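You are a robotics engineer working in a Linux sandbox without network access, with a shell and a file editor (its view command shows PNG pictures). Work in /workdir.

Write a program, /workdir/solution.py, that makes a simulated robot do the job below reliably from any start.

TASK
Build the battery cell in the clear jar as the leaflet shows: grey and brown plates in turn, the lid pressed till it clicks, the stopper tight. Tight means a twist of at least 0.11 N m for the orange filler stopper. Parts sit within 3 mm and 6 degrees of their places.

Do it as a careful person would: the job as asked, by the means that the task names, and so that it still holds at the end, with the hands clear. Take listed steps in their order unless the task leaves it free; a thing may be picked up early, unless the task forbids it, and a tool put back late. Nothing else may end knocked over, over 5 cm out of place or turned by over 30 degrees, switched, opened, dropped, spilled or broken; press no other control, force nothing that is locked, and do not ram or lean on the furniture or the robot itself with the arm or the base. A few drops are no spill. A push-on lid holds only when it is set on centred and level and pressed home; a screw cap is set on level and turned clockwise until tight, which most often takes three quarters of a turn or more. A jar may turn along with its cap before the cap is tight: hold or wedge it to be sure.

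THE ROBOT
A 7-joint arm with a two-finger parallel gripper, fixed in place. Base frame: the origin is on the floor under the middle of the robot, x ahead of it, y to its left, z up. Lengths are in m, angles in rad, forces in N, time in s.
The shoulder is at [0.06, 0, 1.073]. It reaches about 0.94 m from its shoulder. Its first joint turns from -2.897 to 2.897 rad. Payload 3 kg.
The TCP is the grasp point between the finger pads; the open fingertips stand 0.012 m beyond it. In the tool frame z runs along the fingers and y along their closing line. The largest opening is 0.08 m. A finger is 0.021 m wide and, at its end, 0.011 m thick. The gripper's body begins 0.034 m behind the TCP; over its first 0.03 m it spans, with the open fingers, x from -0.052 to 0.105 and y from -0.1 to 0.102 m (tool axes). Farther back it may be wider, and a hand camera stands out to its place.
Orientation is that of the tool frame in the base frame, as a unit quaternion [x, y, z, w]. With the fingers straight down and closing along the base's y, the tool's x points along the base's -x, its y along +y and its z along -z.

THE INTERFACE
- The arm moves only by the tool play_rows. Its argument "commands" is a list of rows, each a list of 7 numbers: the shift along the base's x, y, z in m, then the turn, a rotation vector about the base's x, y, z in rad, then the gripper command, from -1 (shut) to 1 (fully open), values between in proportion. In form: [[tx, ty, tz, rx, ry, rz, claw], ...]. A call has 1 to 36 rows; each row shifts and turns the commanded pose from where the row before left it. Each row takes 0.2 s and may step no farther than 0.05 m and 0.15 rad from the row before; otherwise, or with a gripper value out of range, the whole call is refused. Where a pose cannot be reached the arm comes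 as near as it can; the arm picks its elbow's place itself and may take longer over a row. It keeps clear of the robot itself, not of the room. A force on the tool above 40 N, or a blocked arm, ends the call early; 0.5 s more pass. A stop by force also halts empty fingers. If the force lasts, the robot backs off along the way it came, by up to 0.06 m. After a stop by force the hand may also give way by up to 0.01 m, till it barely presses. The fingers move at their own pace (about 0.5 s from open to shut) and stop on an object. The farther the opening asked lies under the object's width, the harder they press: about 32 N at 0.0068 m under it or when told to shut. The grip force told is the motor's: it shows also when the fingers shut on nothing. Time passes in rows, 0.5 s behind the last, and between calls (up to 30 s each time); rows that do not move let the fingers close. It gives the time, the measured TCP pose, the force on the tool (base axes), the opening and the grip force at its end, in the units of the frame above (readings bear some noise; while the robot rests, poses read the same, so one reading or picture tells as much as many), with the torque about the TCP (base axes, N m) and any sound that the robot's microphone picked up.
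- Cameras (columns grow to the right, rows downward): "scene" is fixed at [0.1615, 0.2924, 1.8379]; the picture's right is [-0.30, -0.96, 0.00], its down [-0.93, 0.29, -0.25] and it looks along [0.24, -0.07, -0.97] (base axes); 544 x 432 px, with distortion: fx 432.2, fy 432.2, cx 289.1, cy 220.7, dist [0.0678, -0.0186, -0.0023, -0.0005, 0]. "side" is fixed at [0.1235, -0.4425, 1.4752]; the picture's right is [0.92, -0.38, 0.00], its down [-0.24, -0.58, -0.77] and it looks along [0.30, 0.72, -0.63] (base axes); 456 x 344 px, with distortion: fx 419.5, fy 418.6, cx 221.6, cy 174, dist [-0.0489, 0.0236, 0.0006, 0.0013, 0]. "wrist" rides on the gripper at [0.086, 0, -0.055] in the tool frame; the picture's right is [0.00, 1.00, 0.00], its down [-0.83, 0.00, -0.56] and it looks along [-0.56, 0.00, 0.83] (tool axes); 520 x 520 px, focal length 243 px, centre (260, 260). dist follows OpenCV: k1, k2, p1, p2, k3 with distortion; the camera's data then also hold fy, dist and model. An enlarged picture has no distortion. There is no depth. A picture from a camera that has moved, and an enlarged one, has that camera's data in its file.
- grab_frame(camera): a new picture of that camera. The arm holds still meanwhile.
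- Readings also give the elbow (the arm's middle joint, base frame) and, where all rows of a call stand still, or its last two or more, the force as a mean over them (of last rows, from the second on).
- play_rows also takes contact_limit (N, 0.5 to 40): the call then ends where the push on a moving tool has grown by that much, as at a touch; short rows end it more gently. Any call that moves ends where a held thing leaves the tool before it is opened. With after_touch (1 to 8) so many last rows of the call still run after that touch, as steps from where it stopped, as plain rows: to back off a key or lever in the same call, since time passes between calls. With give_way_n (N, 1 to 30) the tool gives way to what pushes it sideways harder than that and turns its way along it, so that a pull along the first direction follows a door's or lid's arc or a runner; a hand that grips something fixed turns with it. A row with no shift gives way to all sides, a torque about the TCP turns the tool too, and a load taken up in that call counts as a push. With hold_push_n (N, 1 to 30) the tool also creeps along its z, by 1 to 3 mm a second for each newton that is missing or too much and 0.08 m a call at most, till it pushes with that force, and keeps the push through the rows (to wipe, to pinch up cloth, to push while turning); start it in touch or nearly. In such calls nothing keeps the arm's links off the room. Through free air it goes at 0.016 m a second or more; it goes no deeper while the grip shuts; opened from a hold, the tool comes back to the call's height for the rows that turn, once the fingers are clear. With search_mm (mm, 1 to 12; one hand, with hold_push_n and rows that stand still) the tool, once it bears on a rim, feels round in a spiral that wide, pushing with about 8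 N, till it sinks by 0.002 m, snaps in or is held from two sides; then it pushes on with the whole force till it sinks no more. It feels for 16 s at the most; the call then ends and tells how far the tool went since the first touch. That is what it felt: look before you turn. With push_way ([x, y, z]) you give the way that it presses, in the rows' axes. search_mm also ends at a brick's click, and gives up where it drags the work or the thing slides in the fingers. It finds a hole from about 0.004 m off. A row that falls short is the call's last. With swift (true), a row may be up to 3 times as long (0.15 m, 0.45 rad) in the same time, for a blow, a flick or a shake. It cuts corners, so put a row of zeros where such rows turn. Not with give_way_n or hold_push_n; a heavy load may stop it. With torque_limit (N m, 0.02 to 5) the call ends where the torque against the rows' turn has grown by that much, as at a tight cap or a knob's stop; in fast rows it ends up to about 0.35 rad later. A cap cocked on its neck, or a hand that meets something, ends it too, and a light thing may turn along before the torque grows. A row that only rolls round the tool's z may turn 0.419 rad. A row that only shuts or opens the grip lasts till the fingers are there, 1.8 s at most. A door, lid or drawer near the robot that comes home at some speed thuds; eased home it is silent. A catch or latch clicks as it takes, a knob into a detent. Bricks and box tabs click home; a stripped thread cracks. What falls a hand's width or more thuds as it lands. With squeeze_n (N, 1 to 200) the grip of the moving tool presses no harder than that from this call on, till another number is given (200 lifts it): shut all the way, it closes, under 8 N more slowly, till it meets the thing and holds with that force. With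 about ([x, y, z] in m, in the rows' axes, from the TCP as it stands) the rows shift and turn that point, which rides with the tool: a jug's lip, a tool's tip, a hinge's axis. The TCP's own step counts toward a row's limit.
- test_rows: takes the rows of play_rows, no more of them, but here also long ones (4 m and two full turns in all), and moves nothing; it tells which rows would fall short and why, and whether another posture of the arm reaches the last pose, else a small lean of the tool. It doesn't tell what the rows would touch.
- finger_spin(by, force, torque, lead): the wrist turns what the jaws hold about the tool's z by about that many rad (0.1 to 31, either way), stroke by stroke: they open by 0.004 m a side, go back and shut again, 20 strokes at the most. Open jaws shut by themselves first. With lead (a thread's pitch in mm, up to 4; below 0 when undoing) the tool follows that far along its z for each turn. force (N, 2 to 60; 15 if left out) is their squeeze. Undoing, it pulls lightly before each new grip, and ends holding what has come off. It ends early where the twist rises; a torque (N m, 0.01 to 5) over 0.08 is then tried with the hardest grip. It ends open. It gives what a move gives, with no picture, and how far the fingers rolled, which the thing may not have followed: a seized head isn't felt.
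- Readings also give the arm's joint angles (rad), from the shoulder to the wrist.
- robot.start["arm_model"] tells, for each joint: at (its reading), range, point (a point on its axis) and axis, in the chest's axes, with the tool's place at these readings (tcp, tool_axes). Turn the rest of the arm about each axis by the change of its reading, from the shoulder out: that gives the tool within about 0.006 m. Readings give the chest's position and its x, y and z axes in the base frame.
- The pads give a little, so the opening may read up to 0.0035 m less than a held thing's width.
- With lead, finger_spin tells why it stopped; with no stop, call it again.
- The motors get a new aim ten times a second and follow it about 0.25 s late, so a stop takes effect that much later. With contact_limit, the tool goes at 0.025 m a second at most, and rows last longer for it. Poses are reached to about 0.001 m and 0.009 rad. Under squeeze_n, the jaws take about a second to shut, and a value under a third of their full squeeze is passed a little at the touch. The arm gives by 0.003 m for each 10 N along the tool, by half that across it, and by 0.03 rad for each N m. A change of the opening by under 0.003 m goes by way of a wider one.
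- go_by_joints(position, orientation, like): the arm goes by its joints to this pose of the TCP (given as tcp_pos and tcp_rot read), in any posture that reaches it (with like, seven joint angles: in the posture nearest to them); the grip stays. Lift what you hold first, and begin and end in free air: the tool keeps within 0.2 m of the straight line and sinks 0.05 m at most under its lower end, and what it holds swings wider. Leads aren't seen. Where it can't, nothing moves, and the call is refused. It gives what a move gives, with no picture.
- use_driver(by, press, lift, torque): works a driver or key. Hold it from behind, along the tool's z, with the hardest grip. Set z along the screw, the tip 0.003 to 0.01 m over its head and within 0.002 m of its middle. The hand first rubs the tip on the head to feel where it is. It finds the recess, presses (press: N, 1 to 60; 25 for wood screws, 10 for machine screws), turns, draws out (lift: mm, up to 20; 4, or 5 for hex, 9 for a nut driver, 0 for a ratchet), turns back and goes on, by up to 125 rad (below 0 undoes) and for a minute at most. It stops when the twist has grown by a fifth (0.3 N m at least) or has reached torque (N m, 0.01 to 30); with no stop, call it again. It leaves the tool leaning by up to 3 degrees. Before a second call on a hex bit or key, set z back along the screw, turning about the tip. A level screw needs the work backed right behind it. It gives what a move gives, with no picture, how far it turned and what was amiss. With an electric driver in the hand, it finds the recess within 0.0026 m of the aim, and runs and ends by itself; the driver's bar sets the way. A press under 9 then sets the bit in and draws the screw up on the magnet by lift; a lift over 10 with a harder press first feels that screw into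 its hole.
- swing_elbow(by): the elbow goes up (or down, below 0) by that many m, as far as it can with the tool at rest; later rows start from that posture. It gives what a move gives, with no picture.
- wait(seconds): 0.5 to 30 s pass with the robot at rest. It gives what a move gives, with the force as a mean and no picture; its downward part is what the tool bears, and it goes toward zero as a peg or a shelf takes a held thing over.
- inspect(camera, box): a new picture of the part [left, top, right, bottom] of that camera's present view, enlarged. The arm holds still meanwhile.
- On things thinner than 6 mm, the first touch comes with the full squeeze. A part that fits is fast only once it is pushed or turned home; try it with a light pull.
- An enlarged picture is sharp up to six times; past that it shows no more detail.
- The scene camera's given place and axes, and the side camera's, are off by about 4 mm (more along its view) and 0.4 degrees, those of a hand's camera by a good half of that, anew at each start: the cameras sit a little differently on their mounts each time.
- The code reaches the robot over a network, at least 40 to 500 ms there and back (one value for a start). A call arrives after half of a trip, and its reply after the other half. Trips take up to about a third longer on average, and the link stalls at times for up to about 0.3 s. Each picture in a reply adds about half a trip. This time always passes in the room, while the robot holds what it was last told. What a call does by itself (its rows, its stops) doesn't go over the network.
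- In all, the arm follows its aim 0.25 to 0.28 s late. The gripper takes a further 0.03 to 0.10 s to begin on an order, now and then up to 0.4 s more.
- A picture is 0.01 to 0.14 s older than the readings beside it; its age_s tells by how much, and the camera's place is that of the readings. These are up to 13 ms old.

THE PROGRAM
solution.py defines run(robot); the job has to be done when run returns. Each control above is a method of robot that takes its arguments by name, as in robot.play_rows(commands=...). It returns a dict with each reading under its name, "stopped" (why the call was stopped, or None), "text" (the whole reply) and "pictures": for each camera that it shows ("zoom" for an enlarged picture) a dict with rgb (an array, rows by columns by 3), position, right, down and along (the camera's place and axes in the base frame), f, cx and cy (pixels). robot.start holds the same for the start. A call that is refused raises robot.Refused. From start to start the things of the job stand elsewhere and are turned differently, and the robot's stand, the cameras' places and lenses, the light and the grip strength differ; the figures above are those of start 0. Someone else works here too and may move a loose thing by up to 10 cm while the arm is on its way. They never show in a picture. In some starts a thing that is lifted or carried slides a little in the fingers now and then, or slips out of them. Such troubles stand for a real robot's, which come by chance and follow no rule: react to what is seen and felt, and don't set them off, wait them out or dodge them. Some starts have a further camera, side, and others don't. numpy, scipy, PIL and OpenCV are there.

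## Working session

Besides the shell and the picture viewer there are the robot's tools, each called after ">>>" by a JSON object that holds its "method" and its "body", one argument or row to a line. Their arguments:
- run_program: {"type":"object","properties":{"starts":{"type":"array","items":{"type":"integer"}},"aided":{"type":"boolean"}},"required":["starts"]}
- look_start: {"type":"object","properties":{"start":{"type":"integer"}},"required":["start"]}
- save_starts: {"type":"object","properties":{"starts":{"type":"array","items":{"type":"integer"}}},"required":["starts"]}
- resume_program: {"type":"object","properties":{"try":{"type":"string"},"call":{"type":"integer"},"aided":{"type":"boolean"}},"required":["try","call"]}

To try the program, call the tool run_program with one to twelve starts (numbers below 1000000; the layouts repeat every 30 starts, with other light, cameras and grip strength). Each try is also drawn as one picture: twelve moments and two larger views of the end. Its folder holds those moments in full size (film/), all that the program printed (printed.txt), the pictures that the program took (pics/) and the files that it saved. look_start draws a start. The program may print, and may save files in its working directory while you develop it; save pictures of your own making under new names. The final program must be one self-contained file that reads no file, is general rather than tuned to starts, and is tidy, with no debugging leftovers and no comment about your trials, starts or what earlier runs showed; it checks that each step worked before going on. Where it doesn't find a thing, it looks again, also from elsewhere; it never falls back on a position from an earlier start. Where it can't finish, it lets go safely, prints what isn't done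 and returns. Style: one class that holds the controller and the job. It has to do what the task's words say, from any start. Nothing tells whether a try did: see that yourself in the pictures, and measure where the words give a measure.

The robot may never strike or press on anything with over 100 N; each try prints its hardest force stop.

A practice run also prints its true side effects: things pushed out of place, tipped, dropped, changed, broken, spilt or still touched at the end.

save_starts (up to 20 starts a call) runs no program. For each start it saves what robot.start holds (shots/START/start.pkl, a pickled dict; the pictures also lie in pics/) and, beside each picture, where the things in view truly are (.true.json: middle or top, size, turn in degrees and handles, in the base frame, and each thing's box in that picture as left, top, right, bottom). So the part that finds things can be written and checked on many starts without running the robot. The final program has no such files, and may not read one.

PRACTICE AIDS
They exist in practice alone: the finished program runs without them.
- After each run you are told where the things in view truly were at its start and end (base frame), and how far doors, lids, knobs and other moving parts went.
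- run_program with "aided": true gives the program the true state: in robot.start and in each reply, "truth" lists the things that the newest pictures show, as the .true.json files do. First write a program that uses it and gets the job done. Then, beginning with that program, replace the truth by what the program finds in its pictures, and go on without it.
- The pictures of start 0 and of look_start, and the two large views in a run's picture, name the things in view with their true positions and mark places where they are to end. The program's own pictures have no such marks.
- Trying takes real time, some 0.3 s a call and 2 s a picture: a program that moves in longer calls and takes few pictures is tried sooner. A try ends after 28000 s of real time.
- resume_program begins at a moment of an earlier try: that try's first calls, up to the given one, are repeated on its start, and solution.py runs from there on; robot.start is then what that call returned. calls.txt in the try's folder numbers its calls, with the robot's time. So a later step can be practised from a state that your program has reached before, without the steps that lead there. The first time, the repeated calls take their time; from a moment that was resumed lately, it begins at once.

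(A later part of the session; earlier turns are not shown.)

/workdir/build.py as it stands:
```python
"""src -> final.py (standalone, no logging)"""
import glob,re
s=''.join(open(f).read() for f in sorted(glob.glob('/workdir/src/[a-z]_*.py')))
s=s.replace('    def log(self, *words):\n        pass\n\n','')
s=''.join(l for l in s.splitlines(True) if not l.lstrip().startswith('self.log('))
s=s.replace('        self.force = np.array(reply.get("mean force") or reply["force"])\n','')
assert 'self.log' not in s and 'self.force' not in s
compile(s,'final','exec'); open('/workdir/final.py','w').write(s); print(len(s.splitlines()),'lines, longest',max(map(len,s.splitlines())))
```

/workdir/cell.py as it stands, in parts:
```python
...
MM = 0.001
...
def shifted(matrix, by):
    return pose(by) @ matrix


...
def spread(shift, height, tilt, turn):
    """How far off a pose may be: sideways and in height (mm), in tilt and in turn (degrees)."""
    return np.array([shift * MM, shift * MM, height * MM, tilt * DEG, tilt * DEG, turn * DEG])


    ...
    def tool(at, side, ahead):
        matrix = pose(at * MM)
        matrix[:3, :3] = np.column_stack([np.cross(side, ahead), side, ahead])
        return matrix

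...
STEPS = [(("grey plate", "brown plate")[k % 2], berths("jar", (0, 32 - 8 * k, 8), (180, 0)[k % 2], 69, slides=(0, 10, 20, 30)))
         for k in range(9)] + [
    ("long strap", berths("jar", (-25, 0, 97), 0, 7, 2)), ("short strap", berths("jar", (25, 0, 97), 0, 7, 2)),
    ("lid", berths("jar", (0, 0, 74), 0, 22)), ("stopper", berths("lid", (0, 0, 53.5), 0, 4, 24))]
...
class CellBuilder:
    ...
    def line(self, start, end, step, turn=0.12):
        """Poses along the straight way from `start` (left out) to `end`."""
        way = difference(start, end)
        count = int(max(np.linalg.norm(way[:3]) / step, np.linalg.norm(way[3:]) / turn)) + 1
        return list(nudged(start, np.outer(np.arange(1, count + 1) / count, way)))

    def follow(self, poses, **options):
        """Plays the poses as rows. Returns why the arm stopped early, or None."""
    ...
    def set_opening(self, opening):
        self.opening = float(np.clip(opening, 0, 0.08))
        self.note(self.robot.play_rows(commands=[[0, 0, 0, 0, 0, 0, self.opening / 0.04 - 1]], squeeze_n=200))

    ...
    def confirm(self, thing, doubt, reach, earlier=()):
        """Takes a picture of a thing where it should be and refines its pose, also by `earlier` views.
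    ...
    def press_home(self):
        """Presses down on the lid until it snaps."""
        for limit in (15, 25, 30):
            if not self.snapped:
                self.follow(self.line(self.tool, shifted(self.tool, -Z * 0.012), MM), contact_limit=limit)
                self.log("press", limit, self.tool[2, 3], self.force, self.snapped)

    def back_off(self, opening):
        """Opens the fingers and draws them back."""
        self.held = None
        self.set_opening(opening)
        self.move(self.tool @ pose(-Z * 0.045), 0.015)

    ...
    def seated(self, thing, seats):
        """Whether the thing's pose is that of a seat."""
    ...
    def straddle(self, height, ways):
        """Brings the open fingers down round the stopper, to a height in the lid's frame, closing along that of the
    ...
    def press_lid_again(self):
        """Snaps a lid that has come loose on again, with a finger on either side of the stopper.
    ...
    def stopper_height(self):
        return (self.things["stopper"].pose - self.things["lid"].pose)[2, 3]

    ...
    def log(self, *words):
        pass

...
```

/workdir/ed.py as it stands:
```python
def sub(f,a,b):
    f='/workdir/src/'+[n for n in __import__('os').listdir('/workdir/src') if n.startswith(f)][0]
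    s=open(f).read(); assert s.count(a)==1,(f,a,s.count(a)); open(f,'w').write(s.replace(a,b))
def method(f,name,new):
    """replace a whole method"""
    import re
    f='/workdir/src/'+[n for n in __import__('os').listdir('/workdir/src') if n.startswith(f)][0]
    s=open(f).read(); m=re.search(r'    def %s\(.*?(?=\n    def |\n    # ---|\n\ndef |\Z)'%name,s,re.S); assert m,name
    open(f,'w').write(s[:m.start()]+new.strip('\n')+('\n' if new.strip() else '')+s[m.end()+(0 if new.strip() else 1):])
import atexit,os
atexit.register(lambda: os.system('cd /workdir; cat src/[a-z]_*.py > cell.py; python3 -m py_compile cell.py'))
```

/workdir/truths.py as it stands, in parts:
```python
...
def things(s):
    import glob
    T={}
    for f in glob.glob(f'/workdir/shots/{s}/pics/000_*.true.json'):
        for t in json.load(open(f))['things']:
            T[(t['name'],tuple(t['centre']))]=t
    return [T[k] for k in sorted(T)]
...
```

```bash
cd /workdir; ./sq 055 30 | cut -c1-220 | head -80; grep -n "pull\|press\|INJECT" runs/055_start277/log.txt runs/055_start281/log.txt runs/055_start285/log.txt | cut -c1-200 | head -80
```

```text
== 055_start260 [74|398] HEARD snap;[83|446] INJECT mode 0;The cell is built.;
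== 055_start274 [76|426] HEARD snap;[85|473] INJECT mode 2;The cell is built.;
== 055_start277 [74|413] HEARD snap;[83|464] INJECT mode 1;the lid does not snap on.;[86|522] STOPPED stopped in row 10: the force on the tool passed its limit at 42;the lid does not snap on.;[88|557] STOPPED stopped in 
== 055_start278 the grey plate 5 slipped out of the fingers.;the brown plate 2 slipped out of the fingers.;[63|338] HEARD thud;the grey plate 2 slipped out of the fingers.;2 the grey plate 2 can't be taken as it lies.;[1
== 055_start281 [74|401] HEARD snap;[83|450] INJECT mode 1;16 the lid does not snap on.;Giving up, as the lid does not snap on. Not done: tightening the stopper.;
== 055_start285 the lid slipped out of the fingers.;[95|580] HEARD snap;[104|632] INJECT mode 1;[105|653] STOPPED stopped in row 9: the force on the tool passed its limit at 42;the lid does not snap on.;[107|688] STOPPED
== 055_start287 [75|420] HEARD snap;[84|470] INJECT mode 3;The cell is built.;
== 055_start288 [78|449] HEARD snap;[87|498] INJECT mode 0;The cell is built.;
runs/055_start277/log.txt:179:[74|413] press 15 0.8833 [-0.5  0.2  2.3] True
runs/055_start277/log.txt:220:[83|464] INJECT mode 1
runs/055_start277/log.txt:222:[84|476] press 15 0.8791 [0.5 0.4 1.4] False
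runs/055_start277/log.txt:223:[84|480] press 25 0.8789 [ 0.5 -0.2  2.5] False
runs/055_start277/log.txt:224:[84|483] press 30 0.8788 [-0.7 -6.5 24.7] False
runs/055_start277/log.txt:225:[84|498] pull 0.0028 True
runs/055_start277/log.txt:229:[86|516] press 15 0.8792 [ 0.5 -0.2  0.7] False
runs/055_start277/log.txt:230:[86|519] press 25 0.8791 [-0.3 -8.7 23.8] False
runs/055_start277/log.txt:232:[86|522] press 30 0.8792 [ 0.4 -2.1  4.3] False
runs/055_start277/log.txt:233:[86|535] pull 0.0036 True
runs/055_start277/log.txt:237:[88|551] press 15 0.8791 [0.8 0.  0.8] False
runs/055_start277/log.txt:238:[88|554] press 25 0.879 [-0.9 -3.8 20. ] False
runs/055_start277/log.txt:240:[88|557] press 30 0.8792 [ 1.3 -0.8  5.1] False
runs/055_start277/log.txt:241:[88|572] pull 0.0018 True
runs/055_start277/log.txt:245:[90|588] press 15 0.879 [-0.4 -2.3 12.5] False
runs/055_start277/log.txt:246:[90|592] press 25 0.8789 [ -4.2 -12.1  33.8] False
runs/055_start277/log.txt:248:[90|593] press 30 0.8792 [ 0.  -2.   3.2] False
runs/055_start277/log.txt:249:[90|608] pull 0.0028 True
runs/055_start277/log.txt:253:[92|624] press 15 0.8792 [-1.6 -0.4 11.5] False
runs/055_start277/log.txt:254:[92|628] press 25 0.8791 [-3.  -8.8 32.4] False
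runs/055_start277/log.txt:256:[92|629] press 30 0.8791 [-0.3 -1.7  4.9] False
runs/055_start277/log.txt:257:[92|645] pull 0.0025 True
runs/055_start281/log.txt:188:[74|401] press 15 0.8806 [-0.1  0.1 -0.6] True
runs/055_start281/log.txt:227:[83|450] INJECT mode 1
runs/055_start281/log.txt:229:[84|463] press 15 0.8792 [-0.3  1.1  2.2] False
runs/055_start281/log.txt:230:[84|465] press 25 0.8791 [-0.2  1.4  4.4] False
runs/055_start281/log.txt:231:[84|469] press 30 0.8789 [-0.8  6.3 26.9] False
runs/055_start281/log.txt:232:[84|484] pull 0.0034 True
runs/055_start281/log.txt:236:[86|500] press 15 0.879 [0.4 0.9 0.8] False
runs/055_start281/log.txt:237:[86|503] press 25 0.879 [0.  2.3 2.8] False
runs/055_start281/log.txt:238:[86|506] press 30 0.8793 [0.3 0.9 1.6] False
runs/055_start281/log.txt:239:[86|522] pull 0.0036 True
runs/055_start281/log.txt:243:[88|536] press 15 0.8791 [-0.1  0.3  0.5] False
runs/055_start281/log.txt:244:[88|539] press 25 0.879 [ 0.3  6.1 10. ] False
runs/055_start281/log.txt:245:[88|543] press 30 0.879 [0.5 0.7 0.7] False
runs/055_start281/log.txt:246:[88|557] pull 0.0018 True
runs/055_start281/log.txt:250:[90|573] press 15 0.8791 [0.6 1.  1.5] False
runs/055_start281/log.txt:251:[90|576] press 25 0.8791 [ 0.2 -0.8  0.7] False
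runs/055_start281/log.txt:252:[90|579] press 30 0.8791 [-0.3  0.1  3. ] False
runs/055_start281/log.txt:253:[90|592] pull 0.0027 True
runs/055_start281/log.txt:257:[92|606] press 15 0.8792 [-0.2  0.5  2.6] False
runs/055_start281/log.txt:258:[92|609] press 25 0.8792 [0.2 0.1 0.8] False
runs/055_start281/log.txt:259:[92|612] press 30 0.8792 [-1.   2.7  5.6] False
runs/055_start281/log.txt:260:[92|625] pull 0.0034 True
runs/055_start281/log.txt:264:[94|640] press 15 0.879 [-0.1  1.1  0.8] False
runs/055_start281/log.txt:265:[94|643] press 25 0.879 [-0.1  1.2  1.6] False
runs/055_start281/log.txt:266:[94|647] press 30 0.879 [0.4 0.4 1.9] False
runs/055_start281/log.txt:267:[94|660] pull 0.0032 True
runs/055_start281/log.txt:271:[96|676] press 15 0.879 [-0.4  0.9  1.5] False
runs/055_start281/log.txt:272:[96|679] press 25 0.8789 [-0.7  3.8  7.6] False
runs/055_start281/log.txt:273:[96|682] press 30 0.879 [ 0.3 -0.1  5.4] False
runs/055_start281/log.txt:274:[96|697] pull 0.0021 True
runs/055_start281/log.txt:278:[98|712] press 15 0.8791 [0.2 1.7 2.1] False
runs/055_start281/log.txt:279:[98|715] press 25 0.879 [-0.3  0.   1.1] False
runs/055_start281/log.txt:280:[98|718] press 30 0.879 [0.5 2.9 4.2] False
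runs/055_start281/log.txt:281:[98|730] pull 0.0027 True
runs/055_start281/log.txt:285:[100|745] press 15 0.879 [0.6 1.4 1.2] False
runs/055_start281/log.txt:286:[100|748] press 25 0.879 [0.5 0.5 1.2] False
runs/055_start281/log.txt:287:[100|752] press 30 0.8789 [-0.3  1.   4. ] False
runs/055_start281/log.txt:288:[100|766] pull 0.0021 True
runs/055_start281/log.txt:292:[102|782] press 15 0.8789 [0.4 0.1 0.9] False
runs/055_start281/log.txt:293:[102|785] press 25 0.8789 [0.3 2.9 4.2] False
runs/055_start281/log.txt:294:[102|788] press 30 0.8788 [0.8 1.8 3.9] False
runs/055_start281/log.txt:295:[102|802] pull 0.0018 True
runs/055_start281/log.txt:299:[104|817] press 15 0.8789 [1.  1.3 1.5] False
runs/055_start281/log.txt:300:[104|820] press 25 0.8791 [1.2 2.6 5. ] False
runs/055_start281/log.txt:301:[104|824] press 30 0.8791 [-0.6 -0.7  2.4] False
runs/055_start281/log.txt:302:[104|838] pull 0.0021 True
runs/055_start281/log.txt:306:[106|853] press 15 0.8789 [0.2 0.7 1.9] False
runs/055_start281/log.txt:307:[106|856] press 25 0.8789 [-0.3  3.6  6.9] False
runs/055_start281/log.txt:308:[106|859] press 30 0.8789 [-0.2  0.5  0.9] False
runs/055_start281/log.txt:309:[106|874] pull 0.0028 True
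runs/055_start281/log.txt:313:[108|888] press 15 0.8789 [ 0.6 -0.4  0.7] False
runs/055_start281/log.txt:314:[108|891] press 25 0.8789 [0.3 4.5 9.7] False
runs/055_start281/log.txt:315:[108|894] press 30 0.8788 [-1.6  7.8 25. ] False
runs/055_start281/log.txt:316:[108|910] pull 0.002 True
runs/055_start281/log.txt:320:[110|926] press 15 0.8789 [0.  1.2 1.9] False
runs/055_start281/log.txt:321:[110|928] press 25 0.879 [1.  2.5 4.6] False
runs/055_start281/log.txt:322:[110|932] press 30 0.8787 [-2.4  9.8 25.3] False
runs/055_start281/log.txt:323:[110|947] pull 0.0019 True
```

```bash
cd /workdir; cat lidx.py; grep -n "def " src/f_job.py
```

```text
"""natural job, with deliberately unheard sounds round the lid to exercise the recovery"""
import numpy as np, os
def patch(D,cell):
    k=int(os.getcwd().split('start')[-1])%4
    class P(D):
        deaf=False; once=False
        def note(s,r):
            if s.deaf and r.get('heard'): s.log('INJECT unheard',r['heard']); r=dict(r,heard=None)
            return super().note(r)
        def pry(s):
            for _ in range(5):
                s.straddle(s.stopper_height()+28.5*cell.MM,cell.ROUND); s.set_opening(0); z=s.tool[2,3]
                s.follow(s.line(s.tool,cell.shifted(s.tool,cell.Z*4*cell.MM),.5*cell.MM),contact_limit=12); up=s.tool[2,3]-z>.001
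                s.back_off(cell.STOPPER_WIDTH+cell.APPROACH)
                if up: return
        def tighten(s):
            if not s.once:
                s.once=True; s.log('INJECT mode',k)
                if k==1: s.snapped=False                      # pop heard, self-snap unheard
                if k==2: s.deaf=True; s.pry(); s.deaf=False   # pop unheard
                if k==3: s.pry()                              # pop heard
            return super().tighten()
    return P
4:    def strain(self, tools, thing, opening, width):
25:    def grip_costs(self, thing, grips, places, taking):
35:    def best_pair(self, thing, grips, costs, berths):
48:    def takes(self, thing):
57:    def hemmed_in(self, stopper):
71:    def free_spots(self, thing, count=3, apart=0.14, within=np.inf):
85:    def stands(self, thing, seats):
101:    def plan(self, thing, grips, costs, seats, aside):
109:    def choose(self, parts, seats, aside):
112:        def turn(thing):
133:    def hold(self, thing, at, hang, askew):
138:    def pick(self, thing, chosen):
166:    def drag(self, thing):
196:    def swung_poses(self, thing, view):
207:    def measure_held(self, host=None, wide=False):
233:    def go_over_free_spot(self):
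244:    def lay_down(self):
252:    def let_hang(self):
265:    def lower(self, berth):
270:        def tool_at(height, aside=np.zeros(3)):
273:        def left():
299:    def press_home(self):
306:    def back_off(self, opening):
312:    def set_down(self, berth):
324:    def seated(self, thing, seats):
338:    def put(self, seats, aside):
351:    def strap_knocked_off(self):
361:    def advance(self, kind, seats, aside):
382:    def persist(self, step, *arguments):
396:    def straddle(self, height, ways):
406:    def lid_on(self):
414:    def press_lid_again(self):
432:    def stopper_height(self):
435:    def spin(self, by, **options):
449:    def tighten(self):
470:    def withdraw(self):
479:    def log(self, *words):
482:    def pending(self):
490:    def run(self):
508:def run(robot):
```

```bash
cd /workdir; sed -n 262,512p src/f_job.py
```

```text
        self.measure_held(wide=True)
        self.measure_held()

    def lower(self, berth):
        """Lowers the held thing into a berth by feel, trying a little to each side. True once it is there."""
        thing, depth = self.held.thing, berth.depth
        enough = 1.5 * MM if berth.host == "jar" else 3.5 * MM

        def tool_at(height, aside=np.zeros(3)):
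            return shifted(self.where(berth) @ pose(aside), Z * height) @ np.linalg.inv(self.held.at)

        def left():
            return (thing.pose - self.where(berth))[2, 3]

        self.travel(tool_at(depth + 0.025))
        for aside in np.array([(0, 0, 0), (0, 0, 0), (0, 1, 0), (0, -1, 0), (1, 0, 0), (-1, 0, 0)]) * MM:
            self.measure_held(berth.host)
            self.move(tool_at(depth + 0.005, aside), 0.005, contact_limit=8)
            if thing.kind == "stopper":
                self.squeeze(4)  # so that it can settle on its thread without prying at the lid
            for limit in (3, 5) if thing.kind == "stopper" else (6, 12, 16):
                heights = [left()]
                while heights[-1] > -3 * MM:
                    heights.append(heights[-1] - (5 * MM if 9 * MM < heights[-1] < depth - 8 * MM else 1.5 * MM))
                self.follow([tool_at(height, aside) for height in heights[1:]], contact_limit=limit)
                self.log("lower", thing.name, limit, round(left() / MM, 1), self.force, self.snapped)
                if left() > enough:
                    self.measure_held()
                if left() < enough:
                    return True
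                if left() > depth - 4 * MM:
                    break
            if thing.kind == "stopper" and self.follow(self.line(self.tool, shifted(self.tool, Z * 5 * MM), 0.5 * MM), contact_limit=4):
                return True  # its thread has caught
            self.move(shifted(self.tool, Z * (depth + 0.02 - left())), 0.008)
        return False

    def press_home(self):
        """Presses down on the lid until it snaps."""
        for limit in (15, 25, 30):
            if not self.snapped:
                self.follow(self.line(self.tool, shifted(self.tool, -Z * 0.012), MM), contact_limit=limit)
                self.log("press", limit, self.tool[2, 3], self.force, self.snapped)

    def back_off(self, opening):
        """Opens the fingers and draws them back."""
        self.held = None
        self.set_opening(opening)
        self.move(self.tool @ pose(-Z * 0.045), 0.015)

    def set_down(self, berth):
        """Puts the held thing into a berth, lets go of it and looks where it is."""
        thing = self.held.thing
        if not self.lower(berth):
            raise RuntimeError(f"the {thing.name} does not go into its place")
        if thing.kind == "lid" and berth.host == "jar":
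            self.press_home()
        self.back_off(self.held.width + RELEASE)
        thing.pose = shifted(thing.pose, Z * (max((self.where(berth) - thing.pose)[2, 3], 0) - berth.slide))
        if not self.confirm(thing, spread(1.5, 1.5, 1.5, 1.5), 4 * MM):
            self.lose(thing, "did not stay where it was put")

    def seated(self, thing, seats):
        """Whether the thing's pose is that of a seat."""
        errors = [difference(self.where(seat) @ pose(thing.shape.middle), thing.pose @ pose(thing.shape.middle))
                  for seat in seats if not seat.slide]
        error = min(errors, key=lambda e: abs(e[5]))
        self.log("seated", thing.name, error / spread(1, 1, 1, 1)) if np.linalg.norm(error[:3]) < 0.02 else None
        if thing.kind == "lid":
            return self.snapped
        if thing.kind == "stopper":
            return np.linalg.norm(error[:2]) < 4 * MM and error[2] < 4 * MM and np.linalg.norm(error[3:5]) < 10 * DEG
        return np.linalg.norm(error[:3]) < 2.8 * MM and np.linalg.norm(error[3:5]) < 4 * DEG and abs(error[5]) < 5.5 * DEG

    # ------------------------------------------------------------------ the job

    def put(self, seats, aside):
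        """Brings the held part to a seat. If that fails twice, to where it can be taken anew; in the end it is just laid down."""
        self.measure_held()
        while self.held.squeezes and self.held.at[2, 2] > -np.cos(33 * DEG):
            self.let_hang()
        self.held.tries += 1
        holding = SimpleNamespace(tool=np.linalg.inv(self.held.at), width=self.held.width, release=self.held.width + RELEASE)
        _, berth = self.plan(self.held.thing, [holding], np.zeros(1), seats, aside or self.held.askew or self.held.tries > 2)
        if berth and self.held.tries <= 4:
            self.set_down(berth)
        else:
            self.lay_down()

    def strap_knocked_off(self):
        """After a fall, looks whether the straps are still on, unless the lid covers them."""
        straps = [(self.things[kind], seats) for kind, seats in STEPS if "strap" in kind and self.things[kind].done]
        if self.shaken and self.from_jar(self.things["lid"]) > 0.06:
            for strap, seats in straps:
                strap.last = self.middle(strap)
                strap.done = self.study(strap) and self.seated(strap, seats)
        self.shaken = False
        return not all(strap.done for strap, _ in straps)

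    def advance(self, kind, seats, aside):
        """Does the next thing that brings a part of this kind nearer to its seat, or `aside`.
        True once one is there, or if an earlier step has to be done again."""
        parts = [thing for thing in self.things.values() if thing.kind == kind and not thing.done]
        if not self.held:
            for thing in parts:
                if thing.pose is None:
                    self.search(thing, seats)
                if self.strap_knocked_off():
                    return True
                if not aside and self.seated(thing, seats):
                    thing.done = True
                    return True
            if kind == "stopper" and not self.study(parts[0]):
                return False
            if aside and not self.hemmed_in(parts[0]):
                return True
            self.pick(*self.choose(parts, seats, aside))
        self.put(seats, aside)
        return False

    def persist(self, step, *arguments):
        """Repeats a step until it reports success."""
        trouble = "it did not succeed"
        for _ in range(ATTEMPTS):
            try:
                if step(*arguments):
                    return
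            except (RuntimeError, ValueError, self.robot.Refused) as error:
                trouble = str(error)
                if self.collisions >= COLLISIONS:
                    break
                print(f"Trying again, as {trouble}.")
        raise RuntimeError(trouble)

    def straddle(self, height, ways):
        """Brings the open fingers down round the stopper, to a height in the lid's frame, closing along that of the
        `ways` which leaves the wrist room to turn."""
        tools = self.things["lid"].pose @ np.array([g.tool for way in ways for g in grip((0, 0, height / MM), way, 0, 0)])
        self.opening = STOPPER_WIDTH + APPROACH
        costs = self.strain(tools, self.things["stopper"], self.opening, self.opening)
        costs += 5 * (self.inverse(tools)[0][:, 6] - SPIN_START) ** 2
        self.travel(tools[costs.argmin()] @ pose(-Z * 0.035), 0.6 * MM)
        self.move(tools[costs.argmin()], 0.005, 0.6 * MM, contact_limit=6)

    def lid_on(self):
        """Whether the lid is still on: it has neither been heard to pop nor seen to rise."""
        lid = self.things["lid"]
        before = lid.pose
        self.confirm(lid, spread(1, 2, 1, 1), 4 * MM)
        self.snapped = self.snapped and (lid.pose - before)[2, 3] < 0.8 * MM
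        return self.snapped

    def press_lid_again(self):
        """Snaps a lid that has come loose on again, with a finger on either side of the stopper.
        If no snap is heard, it is tried with a light pull at the stopper."""
        self.straddle(58 * MM, [Y])
        self.press_home()
        self.back_off(self.opening)
        if not self.snapped:
            self.straddle(self.stopper_height() + 28.5 * MM, ROUND)
            self.set_opening(0)
            start, self.snapped = self.tool, True
            self.follow(self.line(start, shifted(start, Z * 3 * MM), 0.5 * MM), contact_limit=8)
            self.log("pull", (self.tool - start)[2, 3], self.snapped)
            self.snapped = self.snapped and (self.tool - start)[2, 3] < 0.7 * MM
            self.back_off(STOPPER_WIDTH + APPROACH)
        self.confirm(self.things["lid"], spread(1, 2, 1, 1), 4 * MM)
        if not self.snapped:
            raise RuntimeError("the lid does not snap on")

    def stopper_height(self):
        return (self.things["stopper"].pose - self.things["lid"].pose)[2, 3]

    def spin(self, by, **options):
        """Turns the stopper, holding it so high that the fingers pass over the posts, and measures it anew.
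        Returns whether the twist rose."""
        stopper = self.things["stopper"]
        self.straddle(self.stopper_height() + 28.5 * MM, ROUND)
        reply = self.note(self.robot.finger_spin(by=by, lead=PITCH * np.sign(by), **options))
        self.log("spin", reply["stopped"], reply["fingers rolled"], self.joints)
        self.back_off(self.opening)
        if not self.confirm(stopper, spread(1, 4, 1, 1), 7 * MM) or not self.seated(stopper, STEPS[-1][1]):
            stopper.done = False
            self.lose(stopper, "is not on the filler neck")
        self.log("height", self.stopper_height())
        return "twist" in str(reply["stopped"])

    def tighten(self):
        """Screws the stopper in. True once it has gone down its thread and the twist has risen, with the lid on.
        A stopper that binds too early is turned back, and so is one that got tight on a loose lid."""
        if not self.things["stopper"].done:
            self.persist(self.advance, *STEPS[-1], False)
        for _ in range(2):
            if not self.lid_on():
                self.press_lid_again()
            turns = (self.stopper_height() - SCREWED_DOWN) / (PITCH * MM)
            if turns > 0.3:
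                self.spin(2 * np.pi * turns + 1, force=3)  # a light grip can't pry the lid off
        if not self.snapped or not self.spin(20, torque=TWIST):
            return False
        if not self.lid_on():
            self.press_lid_again()
            self.spin(-1)
        elif self.stopper_height() > SCREWED_DOWN + 1.7 * MM:
            self.spin(-2 * np.pi)
        else:
            return True

    def withdraw(self):
        """Sets down what the hand still holds, and takes the hand away from the work."""
        if self.held:
            self.put(dict(STEPS)[self.held.thing.kind], True)
        else:
            self.set_opening(max(self.width, self.opening))
            self.travel(pose(self.shoulder + [0.42 * np.cos(self.work), 0.42 * np.sin(self.work), 0.07], Z * self.work) @ DOWN, 0.01)
            return True

    def log(self, *words):
        pass

    def pending(self):
        """The steps that are still to do."""
        steps = list(STEPS)
        for thing in self.things.values():
            if thing.done:
                del steps[[kind for kind, _ in steps].index(thing.kind)]
        return steps

    def run(self):
        try:
            self.persist(self.survey)
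            while self.pending():
                if not self.snapped and self.hemmed_in(self.things["stopper"]):
                    self.persist(self.advance, *STEPS[-1], True)
                self.persist(self.advance, *self.pending()[0], False)
            self.persist(self.tighten)
            print("The cell is built.")
        except RuntimeError as trouble:
            to_do = [f"the {kind}" for kind, _ in self.pending()] + ["tightening the stopper"]
            print(f"Giving up, as {trouble}. Not done: {', '.join(to_do)}.")
        try:
            self.persist(self.withdraw)
        except RuntimeError as trouble:
            print(f"The hand could not be cleared, as {trouble}.")


def run(robot):
    CellBuilder(robot).run()
```

```bash
cd /workdir; sed -n 215,262p runs/055_start277/log.txt | cut -c1-220; echo; sed -n '/INJECT mode/,$p' runs/055_start274/log.txt | grep -v "  cand\|find " | cut -c1-200 | head -40; echo;  sed -n '/INJECT mode/,$p' runs/055_start287/log.txt | grep -v "  cand\|find " | cut -c1-200 | head -40; ./sq 055 30 | grep 278
```

```text
[81|451] plan stopper 0.77 (0.0277, array([-0.,  0., -1.]), 'lid')
[82|456] held stopper [0.58, 0.5] 0.86 [ 0.3 -0.2 -0.2  0.7  0.3 -0. ]
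[82|461] lower stopper 3 1.9 [ 1.5  3.3 -1. ] True
[83|464] confirm stopper 0.81 0.97 [ 0.2 -0.9 -2.2 -0.   0.  -0.3]
[83|464] seated stopper [ 0.5 -0.9 -0.4  0.3  0.  -0.4]
[83|464] INJECT mode 1
[84|464] confirm lid 0.75 0.82 [-0.5 -0.1 -0.5  0.1  0.4  0.1]
[84|476] press 15 0.8791 [0.5 0.4 1.4] False
[84|480] press 25 0.8789 [ 0.5 -0.2  2.5] False
[84|483] press 30 0.8788 [-0.7 -6.5 24.7] False
[84|498] pull 0.0028 True
[85|501] confirm lid 0.63 0.74 [ 1.   0.7  0.4  0.2 -0.3  0. ]
Trying again, as the lid does not snap on.
[86|501] confirm lid 0.65 0.75 [ 0.   0.   0.1  0.  -0.   0. ]
[86|516] press 15 0.8792 [ 0.5 -0.2  0.7] False
[86|519] press 25 0.8791 [-0.3 -8.7 23.8] False
[86|522] STOPPED stopped in row 10: the force on the tool passed its limit at 42 N (the readings are from after the stop); the commanded pose is now the measured one
[86|522] press 30 0.8792 [ 0.4 -2.1  4.3] False
[86|535] pull 0.0036 True
[87|538] confirm lid 0.67 0.77 [-0.1  0.2 -0.2 -0.1  0.1 -0. ]
Trying again, as the lid does not snap on.
[88|538] confirm lid 0.69 0.78 [ 0.   0.  -0.1 -0.  -0.   0. ]
[88|551] press 15 0.8791 [0.8 0.  0.8] False
[88|554] press 25 0.879 [-0.9 -3.8 20. ] False
[88|557] STOPPED stopped in row 10: the force on the tool passed its limit at 41 N (the readings are from after the stop); the commanded pose is now the measured one
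[88|557] press 30 0.8792 [ 1.3 -0.8  5.1] False
[88|572] pull 0.0018 True
[89|575] confirm lid 0.7 0.78 [-0.   0.1  0.2  0.1 -0.1 -0. ]
Trying again, as the lid does not snap on.
[90|575] confirm lid 0.71 0.79 [ 0.   0.   0.1  0.  -0.  -0. ]
[90|588] press 15 0.879 [-0.4 -2.3 12.5] False
[90|592] press 25 0.8789 [ -4.2 -12.1  33.8] False
[90|593] STOPPED stopped in row 4: the force on the tool passed its limit at 42 N (the readings are from after the stop); the commanded pose is now the measured one
[90|593] press 30 0.8792 [ 0.  -2.   3.2] False
[90|608] pull 0.0028 True
[91|611] confirm lid 0.65 0.75 [ 0.1 -0.1  0.1 -0.   0.  -0. ]
Trying again, as the lid does not snap on.
[92|611] confirm lid 0.68 0.77 [-0.  0.  0.  0. -0.  0.]
[92|624] press 15 0.8792 [-1.6 -0.4 11.5] False
[92|628] press 25 0.8791 [-3.  -8.8 32.4] False
[92|629] STOPPED stopped in row 5: the force on the tool passed its limit at 41 N (the readings are from after the stop); the commanded pose is now the measured one
[92|629] press 30 0.8791 [-0.3 -1.7  4.9] False
[92|645] pull 0.0025 True
[93|648] confirm lid 0.7 0.75 [-0.2  0.1 -0.4 -0.1  0.1 -0.1]
Giving up, as the lid does not snap on. Not done: tightening the stopper.
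real 909 cpu 66 MB 300

[85|473] INJECT mode 2
[86|491] confirm lid 0.73 0.82 [ 0.1 -0.2  0.  -0.2 -0.2  0.1]
[86|566] spin None 12.933 [ 0.1  0.2  0.4  2.3 -0.1  0.6 -1.1]
[87|568] confirm stopper 0.81 0.96 [ 0.4 -1.1 -5.  -0.8 -0.2  0.2]
[87|568] seated stopper [ 0.1 -1.1 -5.5  0.2 -0.1  0.4]
[87|568] height 0.048
[88|568] confirm lid 0.81 0.86 [-0.2 -0.1 -0.   0.1  0.2 -0.1]
[88|591] STOPPED the twist at the wrist rose to the torque asked for
[88|591] spin the twist at the wrist rose to the torque asked for 0.017 [ 0.1  0.2  0.4  2.3 -0.1  0.6 -1.4]
[89|593] confirm stopper 0.81 0.97 [-0.  -0.  -0.5 -0.4 -0.2 -0. ]
[89|593] seated stopper [-0.1 -0.8 -6.  -0.2 -0.5  0.5]
[89|593] height 0.0475
[90|593] confirm lid 0.81 0.84 [-0.1 -0.  -0.2  0.  -0.2 -0.1]
The cell is built.
real 861 cpu 74 MB 293

[84|470] INJECT mode 3
[85|486] confirm lid 0.75 0.83 [ 0.4 -0.   0.1  0.1 -0.2 -0.2]
[85|547] spin None 13.788 [ 0.7  0.2  0.5  2.3 -0.2  0.6 -0.3]
[86|550] confirm stopper 0.84 0.97 [-0.3 -0.5 -5.6 -0.2 -0.4 -0.4]
[86|550] seated stopper [-0.1 -1.2 -5.7 -0.3 -0.1  0. ]
[86|550] height 0.0478
[87|550] confirm lid 0.72 0.73 [-0.3 -0.6  0.1 -0.3  0.2 -0. ]
[87|575] STOPPED the twist at the wrist rose to the torque asked for
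[87|575] spin the twist at the wrist rose to the torque asked for 0.035 [ 0.6  0.2  0.6  2.3 -0.2  0.7 -1.3]
[88|577] confirm stopper 0.84 0.97 [ 1.   1.1 -0.4  0.7 -0.2 -0.2]
[88|577] seated stopper [ 0.8 -0.  -6.2  0.7 -0.6 -0.2]
[88|577] height 0.0473
[89|577] confirm lid 0.82 0.87 [ 0.4  0.8 -0.4  0.3 -0.1 -0.2]
The cell is built.
real 824 cpu 65 MB 290
== 055_start278 the grey plate 5 slipped out of the fingers.;the brown plate 2 slipped out of the fingers.;[63|338] HEARD thud;the grey plate 2 slipped out of the fingers.;2 the grey plate 2 can't be taken as it lies.;[100|539] drag grey plate 2 [270.2 553.1 767.5] [-54.6   9.5  -0. ] [ 0.4 -0.2 -;[100|559] dragged [216.1 562.7 766.5] [ 0.1  0.  -0.3];the grey plate 2 can't be taken as it lies.;[109|610] drag grey plate 2 [259.4 554.8 766.9] [-43.8   7.7  -0. ] [ 0.4 -0.2 -;[109|630] dragged [215.5 562.  764.2] [ 0.5 -0.1  0.7];the grey plate 2 can't be taken as it lies.;[146|842] HEARD snap;[155|894] INJECT mode 2;The cell is built.;
```

```bash
cd /workdir; grep -n "def note" -A62 src/c_init.py | head -120; grep -v "  cand\|find " runs/053_start258/log.txt | sed -n '/HEARD snap/,$p' | cut -c1-180 | head -40
```

```text
59:    def note(self, reply):
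60-        """Takes over the readings of a reply."""
61-        self.tool = pose(reply["tcp_pos"], Rotation.from_quat(reply["tcp_rot"]).as_rotvec())
62-        self.width, self.joints = reply["width"], np.array(reply["joint angles"])
63-        self.force = np.array(reply.get("mean force") or reply["force"])
64-        heard = str(reply.get("heard"))
65-        self.snapped = heard.rfind("snap") > heard.rfind("pop") or (self.snapped and "pop" not in heard)
66-        self.collisions += "passed its limit" in str(reply.get("stopped"))
67-        if self.held:
68-            self.held.thing.pose = self.tool @ self.held.at
69-            if self.width < self.held.width - min(5 * MM, self.held.width / 2) or "left the tool" in str(reply["stopped"]):
70-                thing, self.held, self.shaken = self.held.thing, None, True
71-                self.lose(thing, "slipped out of the fingers")
72-        return reply
73-
74-    def forward(self, joints):
75-        """Tool poses, and points and directions of the joint axes, for rows of joint angles."""
76-        motion = np.tile(np.eye(4), (len(joints), 1, 1))
77-        points, axes = [], []
78-        for point, axis, angle in zip(self.joint_points, self.joint_axes, (joints - self.joint_zero).T):
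79-            points.append(motion[:, :3, :3] @ point + motion[:, :3, 3])
80-            axes.append(motion[:, :3, :3] @ axis)
81-            motion = motion @ nudged(np.eye(4), np.outer(angle, np.r_[0, 0, 0, axis]), point)
82-        return motion @ self.tool_zero, np.stack(points, 1), np.stack(axes, 1)
83-
84-    def inverse(self, tools):
85-        """Joint angles with the elbow up for tool poses, and whether they reach them."""
86-        away = tools[:, :3, 3] - 0.2 * tools[:, :3, 2] - self.shoulder
87-        joints = np.tile([0, 0.3, 0, 2.0, 0, 0.9, 0], (len(tools), 1))
88-        joints[:, 0] = np.arctan2(away[:, 1], away[:, 0])
89-        twist = Rotation.from_matrix(np.swapaxes(self.forward(joints)[0][:, :3, :3], 1, 2) @ tools[:, :3, :3]).as_quat()
90-        seam = self.joint_range[:, 6].mean() - np.pi
91-        joints[:, 6] = (2 * np.arctan2(twist[:, 2], twist[:, 3]) - seam) % (2 * np.pi) + seam
92-        for pull in np.linspace(0.5, -0.2, 36).clip(0):
93-            joints = joints.clip(*self.joint_range)
94-            reached, points, axes = self.forward(joints)
95-            error = difference(reached, tools)
96-            slopes = np.concatenate([np.cross(axes, reached[:, None, :3, 3] - points), 0.3 * axes], 2)
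97-            drift = -pull * joints * [0, 0, 0.5, 0, 0.15, 0, 0]
98-            wanted = error * [1, 1, 1, 0.3, 0.3, 0.3] - np.einsum("nj,njd->nd", drift, slopes)
99-            gram = np.swapaxes(slopes, 1, 2) @ slopes + (1e-4 + 2e-3 * pull) * np.eye(6)
100-            step = drift + (slopes @ np.linalg.solve(gram, wanted[..., None]))[..., 0]
101-            joints = joints + step / np.maximum(np.abs(step).max(1, keepdims=True) / 0.4, 1)
102-        return joints.clip(*self.joint_range), np.all(np.abs(error) < np.repeat([0.5 * MM, 0.2 * DEG], 3), axis=1)
103-
104-    def hand_things(self, tool, width, finger, body):
105-        places = [tool @ pose(turn=Z * turn) @ pose(Y * width / 2) for turn in (0, np.pi)]
106-        return [SimpleNamespace(shape=finger, pose=at) for at in places] + [SimpleNamespace(shape=body, pose=tool)]
107-
108-    def obstacles(self, but=()):
109-        """The boxes of all known things, without the table."""
110-        boxes = [boxes_of(thing.shape, thing.pose) for thing in self.placed() if all(thing is not other for other in but)]
111-        boxes.append((pose(-9 * Z)[None], np.zeros((1, 3))))
112-        return tuple(np.concatenate(column) for column in zip(*boxes))
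113-
114-    def table_box(self, raised=0.0):
115-        return pose(Z * (self.table + raised - 0.1))[None], np.array([[2, 2, 0.1]])
116-
117-    def hand_gaps(self, tools, width, fixed):
118-        parts = self.hand_things(tools, width, *HULLS)
119-        return np.min([gaps_between(boxes_of(part.shape, part.pose), fixed) for part in parts], axis=0)
120-
121-    def arm_gaps(self, joints, fixed):
[87|510] HEARD snap
[87|510] press 15 0.8798 [-1.9 -1.9 -1.1] snap
[88|512] confirm lid 0.8 0.89 [ 0.3  1.1 -0.1  0.2  0.4  0. ]
[88|512] seated lid [-0.   0.6 -0.1 -0.1  0.  -0.1]
[91|526] plan stopper 0.68 (0.0286, array([ 0.,  0., -1.]), 'lid')
[92|538] confirm stopper 0.62 0.87 [ 0.1 -0.4  0.9 -0.4  0.2  0.7]
[93|542] confirm stopper 0.6 0.86 [ 0.  -0.2  0.6  0.4 -0.2  0.2]
[93|547] grip stopper 0.0274 [0.5 0.  0.3 0.1 0.4 0.3]
[94|548] held stopper [0.5, 0.44] 0.87 [ 0.5  0.7 -0.2  0.   0.1  0. ]
[94|548] plan stopper 0.67 (0.0274, array([ 0., -0., -1.]), 'lid')
[95|553] held stopper [0.56, 0.49] 0.9 [ 0.5 -0.  -0.2  0.4  0.5  0.1]
[95|559] lower stopper 3 0.6 [-0.1 -0.4 -0.1] snap
[96|562] confirm stopper 0.78 0.96 [ 1.3 -0.1 -0.5  0.3 -0.5 -0.5]
[96|562] seated stopper [ 0.4 -0.8  0.1  0.1 -0.4 -0.5]
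[96|602] STOPPED it has come off its thread and is still held
[96|602] HEARD pop
[96|602] spin it has come off its thread and is still held 10.123 [ 1.6  0.5 -0.3  1.9  0.2  0.8  2.1]
[97|604] confirm stopper 0.72 0.88 [-0.6  0.5 -5.6 -0.2  0.6 -0.1]
[97|604] seated stopper [-0.1 -0.2 -5.6 -0.1  0.2 -0.6]
[97|604] height 0.0479
[97|625] press 15 0.8791 [ 0.5 -0.2  1.9] snappop
[97|629] press 25 0.8791 [-0.4 -0.5  2.2] snappop
[97|632] press 30 0.879 [ -3.  -10.2  23. ] snappop
[98|636] confirm lid 0.76 0.86 [ 0.2  0.1  0.  -0.   0.2  0.1]
Trying again, as the lid does not snap on.
[98|650] press 15 0.879 [-0.1 -0.5  0.6] snappop
[98|653] press 25 0.8792 [-0.5 -0.7  1.7] snappop
[98|657] press 30 0.8791 [-1.8 -9.7 25.4] snappop
[99|661] confirm lid 0.76 0.87 [-0.1  0.4 -0.1  0.1 -0.  -0. ]
Trying again, as the lid does not snap on.
[99|674] press 15 0.8792 [ 0.6 -0.2  0.5] snappop
[99|678] press 25 0.879 [-0.8 -5.8 22.7] snappop
[99|680] STOPPED stopped in row 10: the force on the tool passed its limit at 41 N (the readings are from after the stop); the commanded pose is now the measured one
[99|680] press 30 0.8792 [-1.6 -1.8  3. ] snappop
[100|683] confirm lid 0.8 0.89 [ 0.  -0.1 -0.1 -0.   0.   0. ]
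Trying again, as the lid does not snap on.
[100|696] press 15 0.8792 [0.  0.2 1.3] snappop
[100|700] press 25 0.8791 [-0.7 -0.8  2.8] snappop
[100|703] press 30 0.879 [-3.5 -9.4 24. ] snappop
[101|707] confirm lid 0.8 0.89 [ 0.2  0.   0.   0.  -0.   0. ]
```

```bash
cd /workdir; grep -h "seated lid" runs/05[1235]_start*/log.txt | sed 's/.*\[\(.*\)\]$/\1/' | awk '{print $3}' | sort -n | tr '\n' ' '; echo; grep -n "def follow" -A48 src/c_init.py; grep -n "^STEPS" -B2 -A12 src/b_models.py
```

```text
-0.3 -0.3 -0.2 -0.2 -0.2 -0.1 -0.1 -0.1 -0.1 -0.1 -0.1 -0.1 -0.1 -0. -0. -0. 0. 0. 0. 0. 0. 0.1 0.1 0.1 0.1 0.1 0.1 0.1 0.2 0.2 0.2 0.2 0.2 0.2 0.2 0.2 0.2 0.2 0.3 0.3 0.3 0.4 0.4 0.5 
144:    def follow(self, poses, **options):
145-        """Plays the poses as rows. Returns why the arm stopped early, or None."""
146-        claw = self.opening / 0.04 - 1
147-        while poses:
148-            part, poses = poses[:30], poses[30:]
149-            part = self.line(self.tool, part[0], 0.048, 0.145) + part[1:]
150-            rows = [[*step, claw] for step in difference(np.array([self.tool] + part[:-1]), np.array(part)).tolist()]
151-            if not poses:
152-                rows.append([0, 0, 0, 0, 0, 0, claw])
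153-            reply = self.note(self.robot.play_rows(commands=rows, **options))
154-            if reply["stopped"]:
155-                return reply["stopped"]
156-        return None
157-
158-    def off(self, target):
159-        """How far the tool is from a pose, a turn counting as at 0.1 m."""
160-        return np.linalg.norm(difference(self.tool, target) * [1, 1, 1, 0.1, 0.1, 0.1])
161-
162-    def move(self, target, step=0.03, within=3 * MM, **options):
163-        """A straight move through free air."""
164-        for _ in range(3):
165-            stopped = self.follow(self.line(self.tool, target, step), **options)
166-            if stopped:
167-                raise RuntimeError(f"the hand met something ({stopped})")
168-            if self.off(target) < within:
169-                return
170-        if self.off(target) > 4 * MM:
171-            raise RuntimeError("the arm falls short of its aim")
172-
173-    def set_opening(self, opening):
174-        self.opening = float(np.clip(opening, 0, 0.08))
175-        self.note(self.robot.play_rows(commands=[[0, 0, 0, 0, 0, 0, self.opening / 0.04 - 1]], squeeze_n=200))
176-
177-    def squeeze(self, force, rows=5):
178-        """Holds on with no more than this force from now on."""
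179-        self.note(self.robot.play_rows(commands=[[0, 0, 0, 0, 0, 0, -1]] * rows, squeeze_n=force))
180-
181-    def route(self, target, margin):
182-        """The lowest way up, across and down to a pose that keeps `margin` from everything, or None."""
183-        ends = np.array([self.tool, target])
184-        end_joints, reachable = self.inverse(ends)
185-        if not reachable[1]:
186-            return None
187-        end_joints[0] = self.joints
188-        least = np.minimum(self.gaps(ends, end_joints) - 2 * MM, margin)
189-        inwards = unit((self.shoulder - ends[:, :3, 3]) * [1, 1, 0])
190-        for rise in (None, 0, 0.02, 0.04, 0.07, 0.1, 0.15, 0.2, 0.3):
191-            tops, top_joints = ends.copy(), end_joints.copy()
192-            for k in (0, 1) if rise is not None else ():
170-
171-# The parts in the leaflet's order, each with its seats. The plates go from the back slot to the front one.
172:STEPS = [(("grey plate", "brown plate")[k % 2], berths("jar", (0, 32 - 8 * k, 8), (180, 0)[k % 2], 69, slides=(0, 10, 20, 30)))
173-         for k in range(9)] + [
174-    ("long strap", berths("jar", (-25, 0, 97), 0, 7, 2)), ("short strap", berths("jar", (25, 0, 97), 0, 7, 2)),
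175-    ("lid", berths("jar", (0, 0, 74), 0, 22)), ("stopper", berths("lid", (0, 0, 53.5), 0, 4, 24))]
176-JAR_SLOTS = [berth for y in range(-32, 33, 8) for berth in berths("jar", (0, y, 8), 0, 69, 2)]
177-CENTRE_OF_PLATE = SHAPES["grey plate"].middle[None]
178-ATTEMPTS, COLLISIONS = 16, 4  # the job is given up after so many tries at one step, or collisions in all
179-TWIST, PITCH = 0.16, 3  # the stopper is turned until this torque (N m); its thread's pitch (mm)
180-STOPPER_WIDTH = 28.6 * MM
181-SPIN_START = -1.7  # the last joint's angle from which it has room for whole strokes
182-SCREWED_DOWN = 47.3 * MM  # a tight stopper stands so high over the lid's rim
183-LOOSE_SQUEEZES = (10, 7, 5, 4)  # N: enough to hold a part, too little to keep it from swinging
184-AWKWARD = 5  # a grip that strains more is avoided if there is another way
```

```bash
cd /workdir; cat > /tmp/t.py <<'EOF'
from ed import *
method('f','press_lid_again','''    def press_lid_again(self):
        """Snaps a lid that has come loose on again, with a finger on either side of the stopper."""
        lid = self.things["lid"]
        self.straddle(58 * MM, [Y])
        self.press_home()
        self.back_off(self.opening)
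        self.confirm(lid, spread(1, 2, 1, 1), 4 * MM)
        self.snapped = self.seated(lid, dict(STEPS)["lid"])
        if not self.snapped:
            raise RuntimeError("the lid does not snap on")
''')
sub('f','''        if thing.kind == "lid":
            return self.snapped
''','''        if thing.kind == "lid":  # only its catches hold it all the way down
            return self.snapped or (np.linalg.norm(error[:2]) < 2.8 * MM and error[2] < 0.7 * MM)
''')
sub('f','shifted(self.tool, -Z * 0.012), MM), contact_limit=limit)','shifted(self.tool, -Z * 0.02), MM), contact_limit=limit)')
EOF
python3 - < /tmp/t.py; sed -n '/def press_lid_again/,/def stopper_height/p' cell.py
cat > lidx.py <<'EOF'
"""natural job, with deliberately unheard sounds round the lid to exercise the recovery"""
import numpy as np, os
def patch(D,cell):
    k=int(os.getcwd().split('start')[-1])%6
    class P(D):
        deaf=False; once=False; first=True
        def note(s,r):
            if s.deaf and r.get('heard'): s.log('INJECT unheard',r['heard']); r=dict(r,heard=None)
            return super().note(r)
        def pry(s):
            for _ in range(5):
                s.straddle(s.stopper_height()+28.5*cell.MM,cell.ROUND); s.set_opening(0); z=s.tool[2,3]
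                s.follow(s.line(s.tool,cell.shifted(s.tool,cell.Z*4*cell.MM),.5*cell.MM),contact_limit=12); up=s.tool[2,3]-z>.001
                s.log('INJECT pry',s.tool[2,3]-z)
                s.back_off(cell.STOPPER_WIDTH+cell.APPROACH)
                if up: return
        def set_down(s,berth):
            s.deaf = k==4 and s.held.thing.kind=='lid' and s.first
            if s.deaf: s.log('INJECT mode 4'); s.first=False
            try: return super().set_down(berth)
            finally: s.deaf=False
        def spin(s,by,**o):
            r=super().spin(by,**o)
            if not s.once and (k!=5 or 'torque' in o):
                s.once=True; s.log('INJECT mode',k)
                if k in(1,5): s.snapped=False                      # pop heard, self-snap unheard
                if k==2: s.deaf=True; s.pry(); s.deaf=False   # pop unheard
                if k==3: s.pry()                              # pop heard
            return r
        def tighten(s):
            if k==0 and not s.once: s.once=True; s.log('INJECT mode 0'); s.snapped=False
            return super().tighten()
    return P
EOF
cat solution.py; python3 build.py; cp final.py final_056.py; wc -l final.py
```

```text
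    def press_lid_again(self):
        """Snaps a lid that has come loose on again, with a finger on either side of the stopper."""
        lid = self.things["lid"]
        self.straddle(58 * MM, [Y])
        self.press_home()
        self.back_off(self.opening)
        self.confirm(lid, spread(1, 2, 1, 1), 4 * MM)
        self.snapped = self.seated(lid, dict(STEPS)["lid"])
        if not self.snapped:
            raise RuntimeError("the lid does not snap on")

    def stopper_height(self):
import sys; sys.path.insert(0,'/workdir'); import devrun, lidx
def run(robot): devrun.main(robot,patch=lidx.patch)
1661 lines, longest 138
1661 final.py
```

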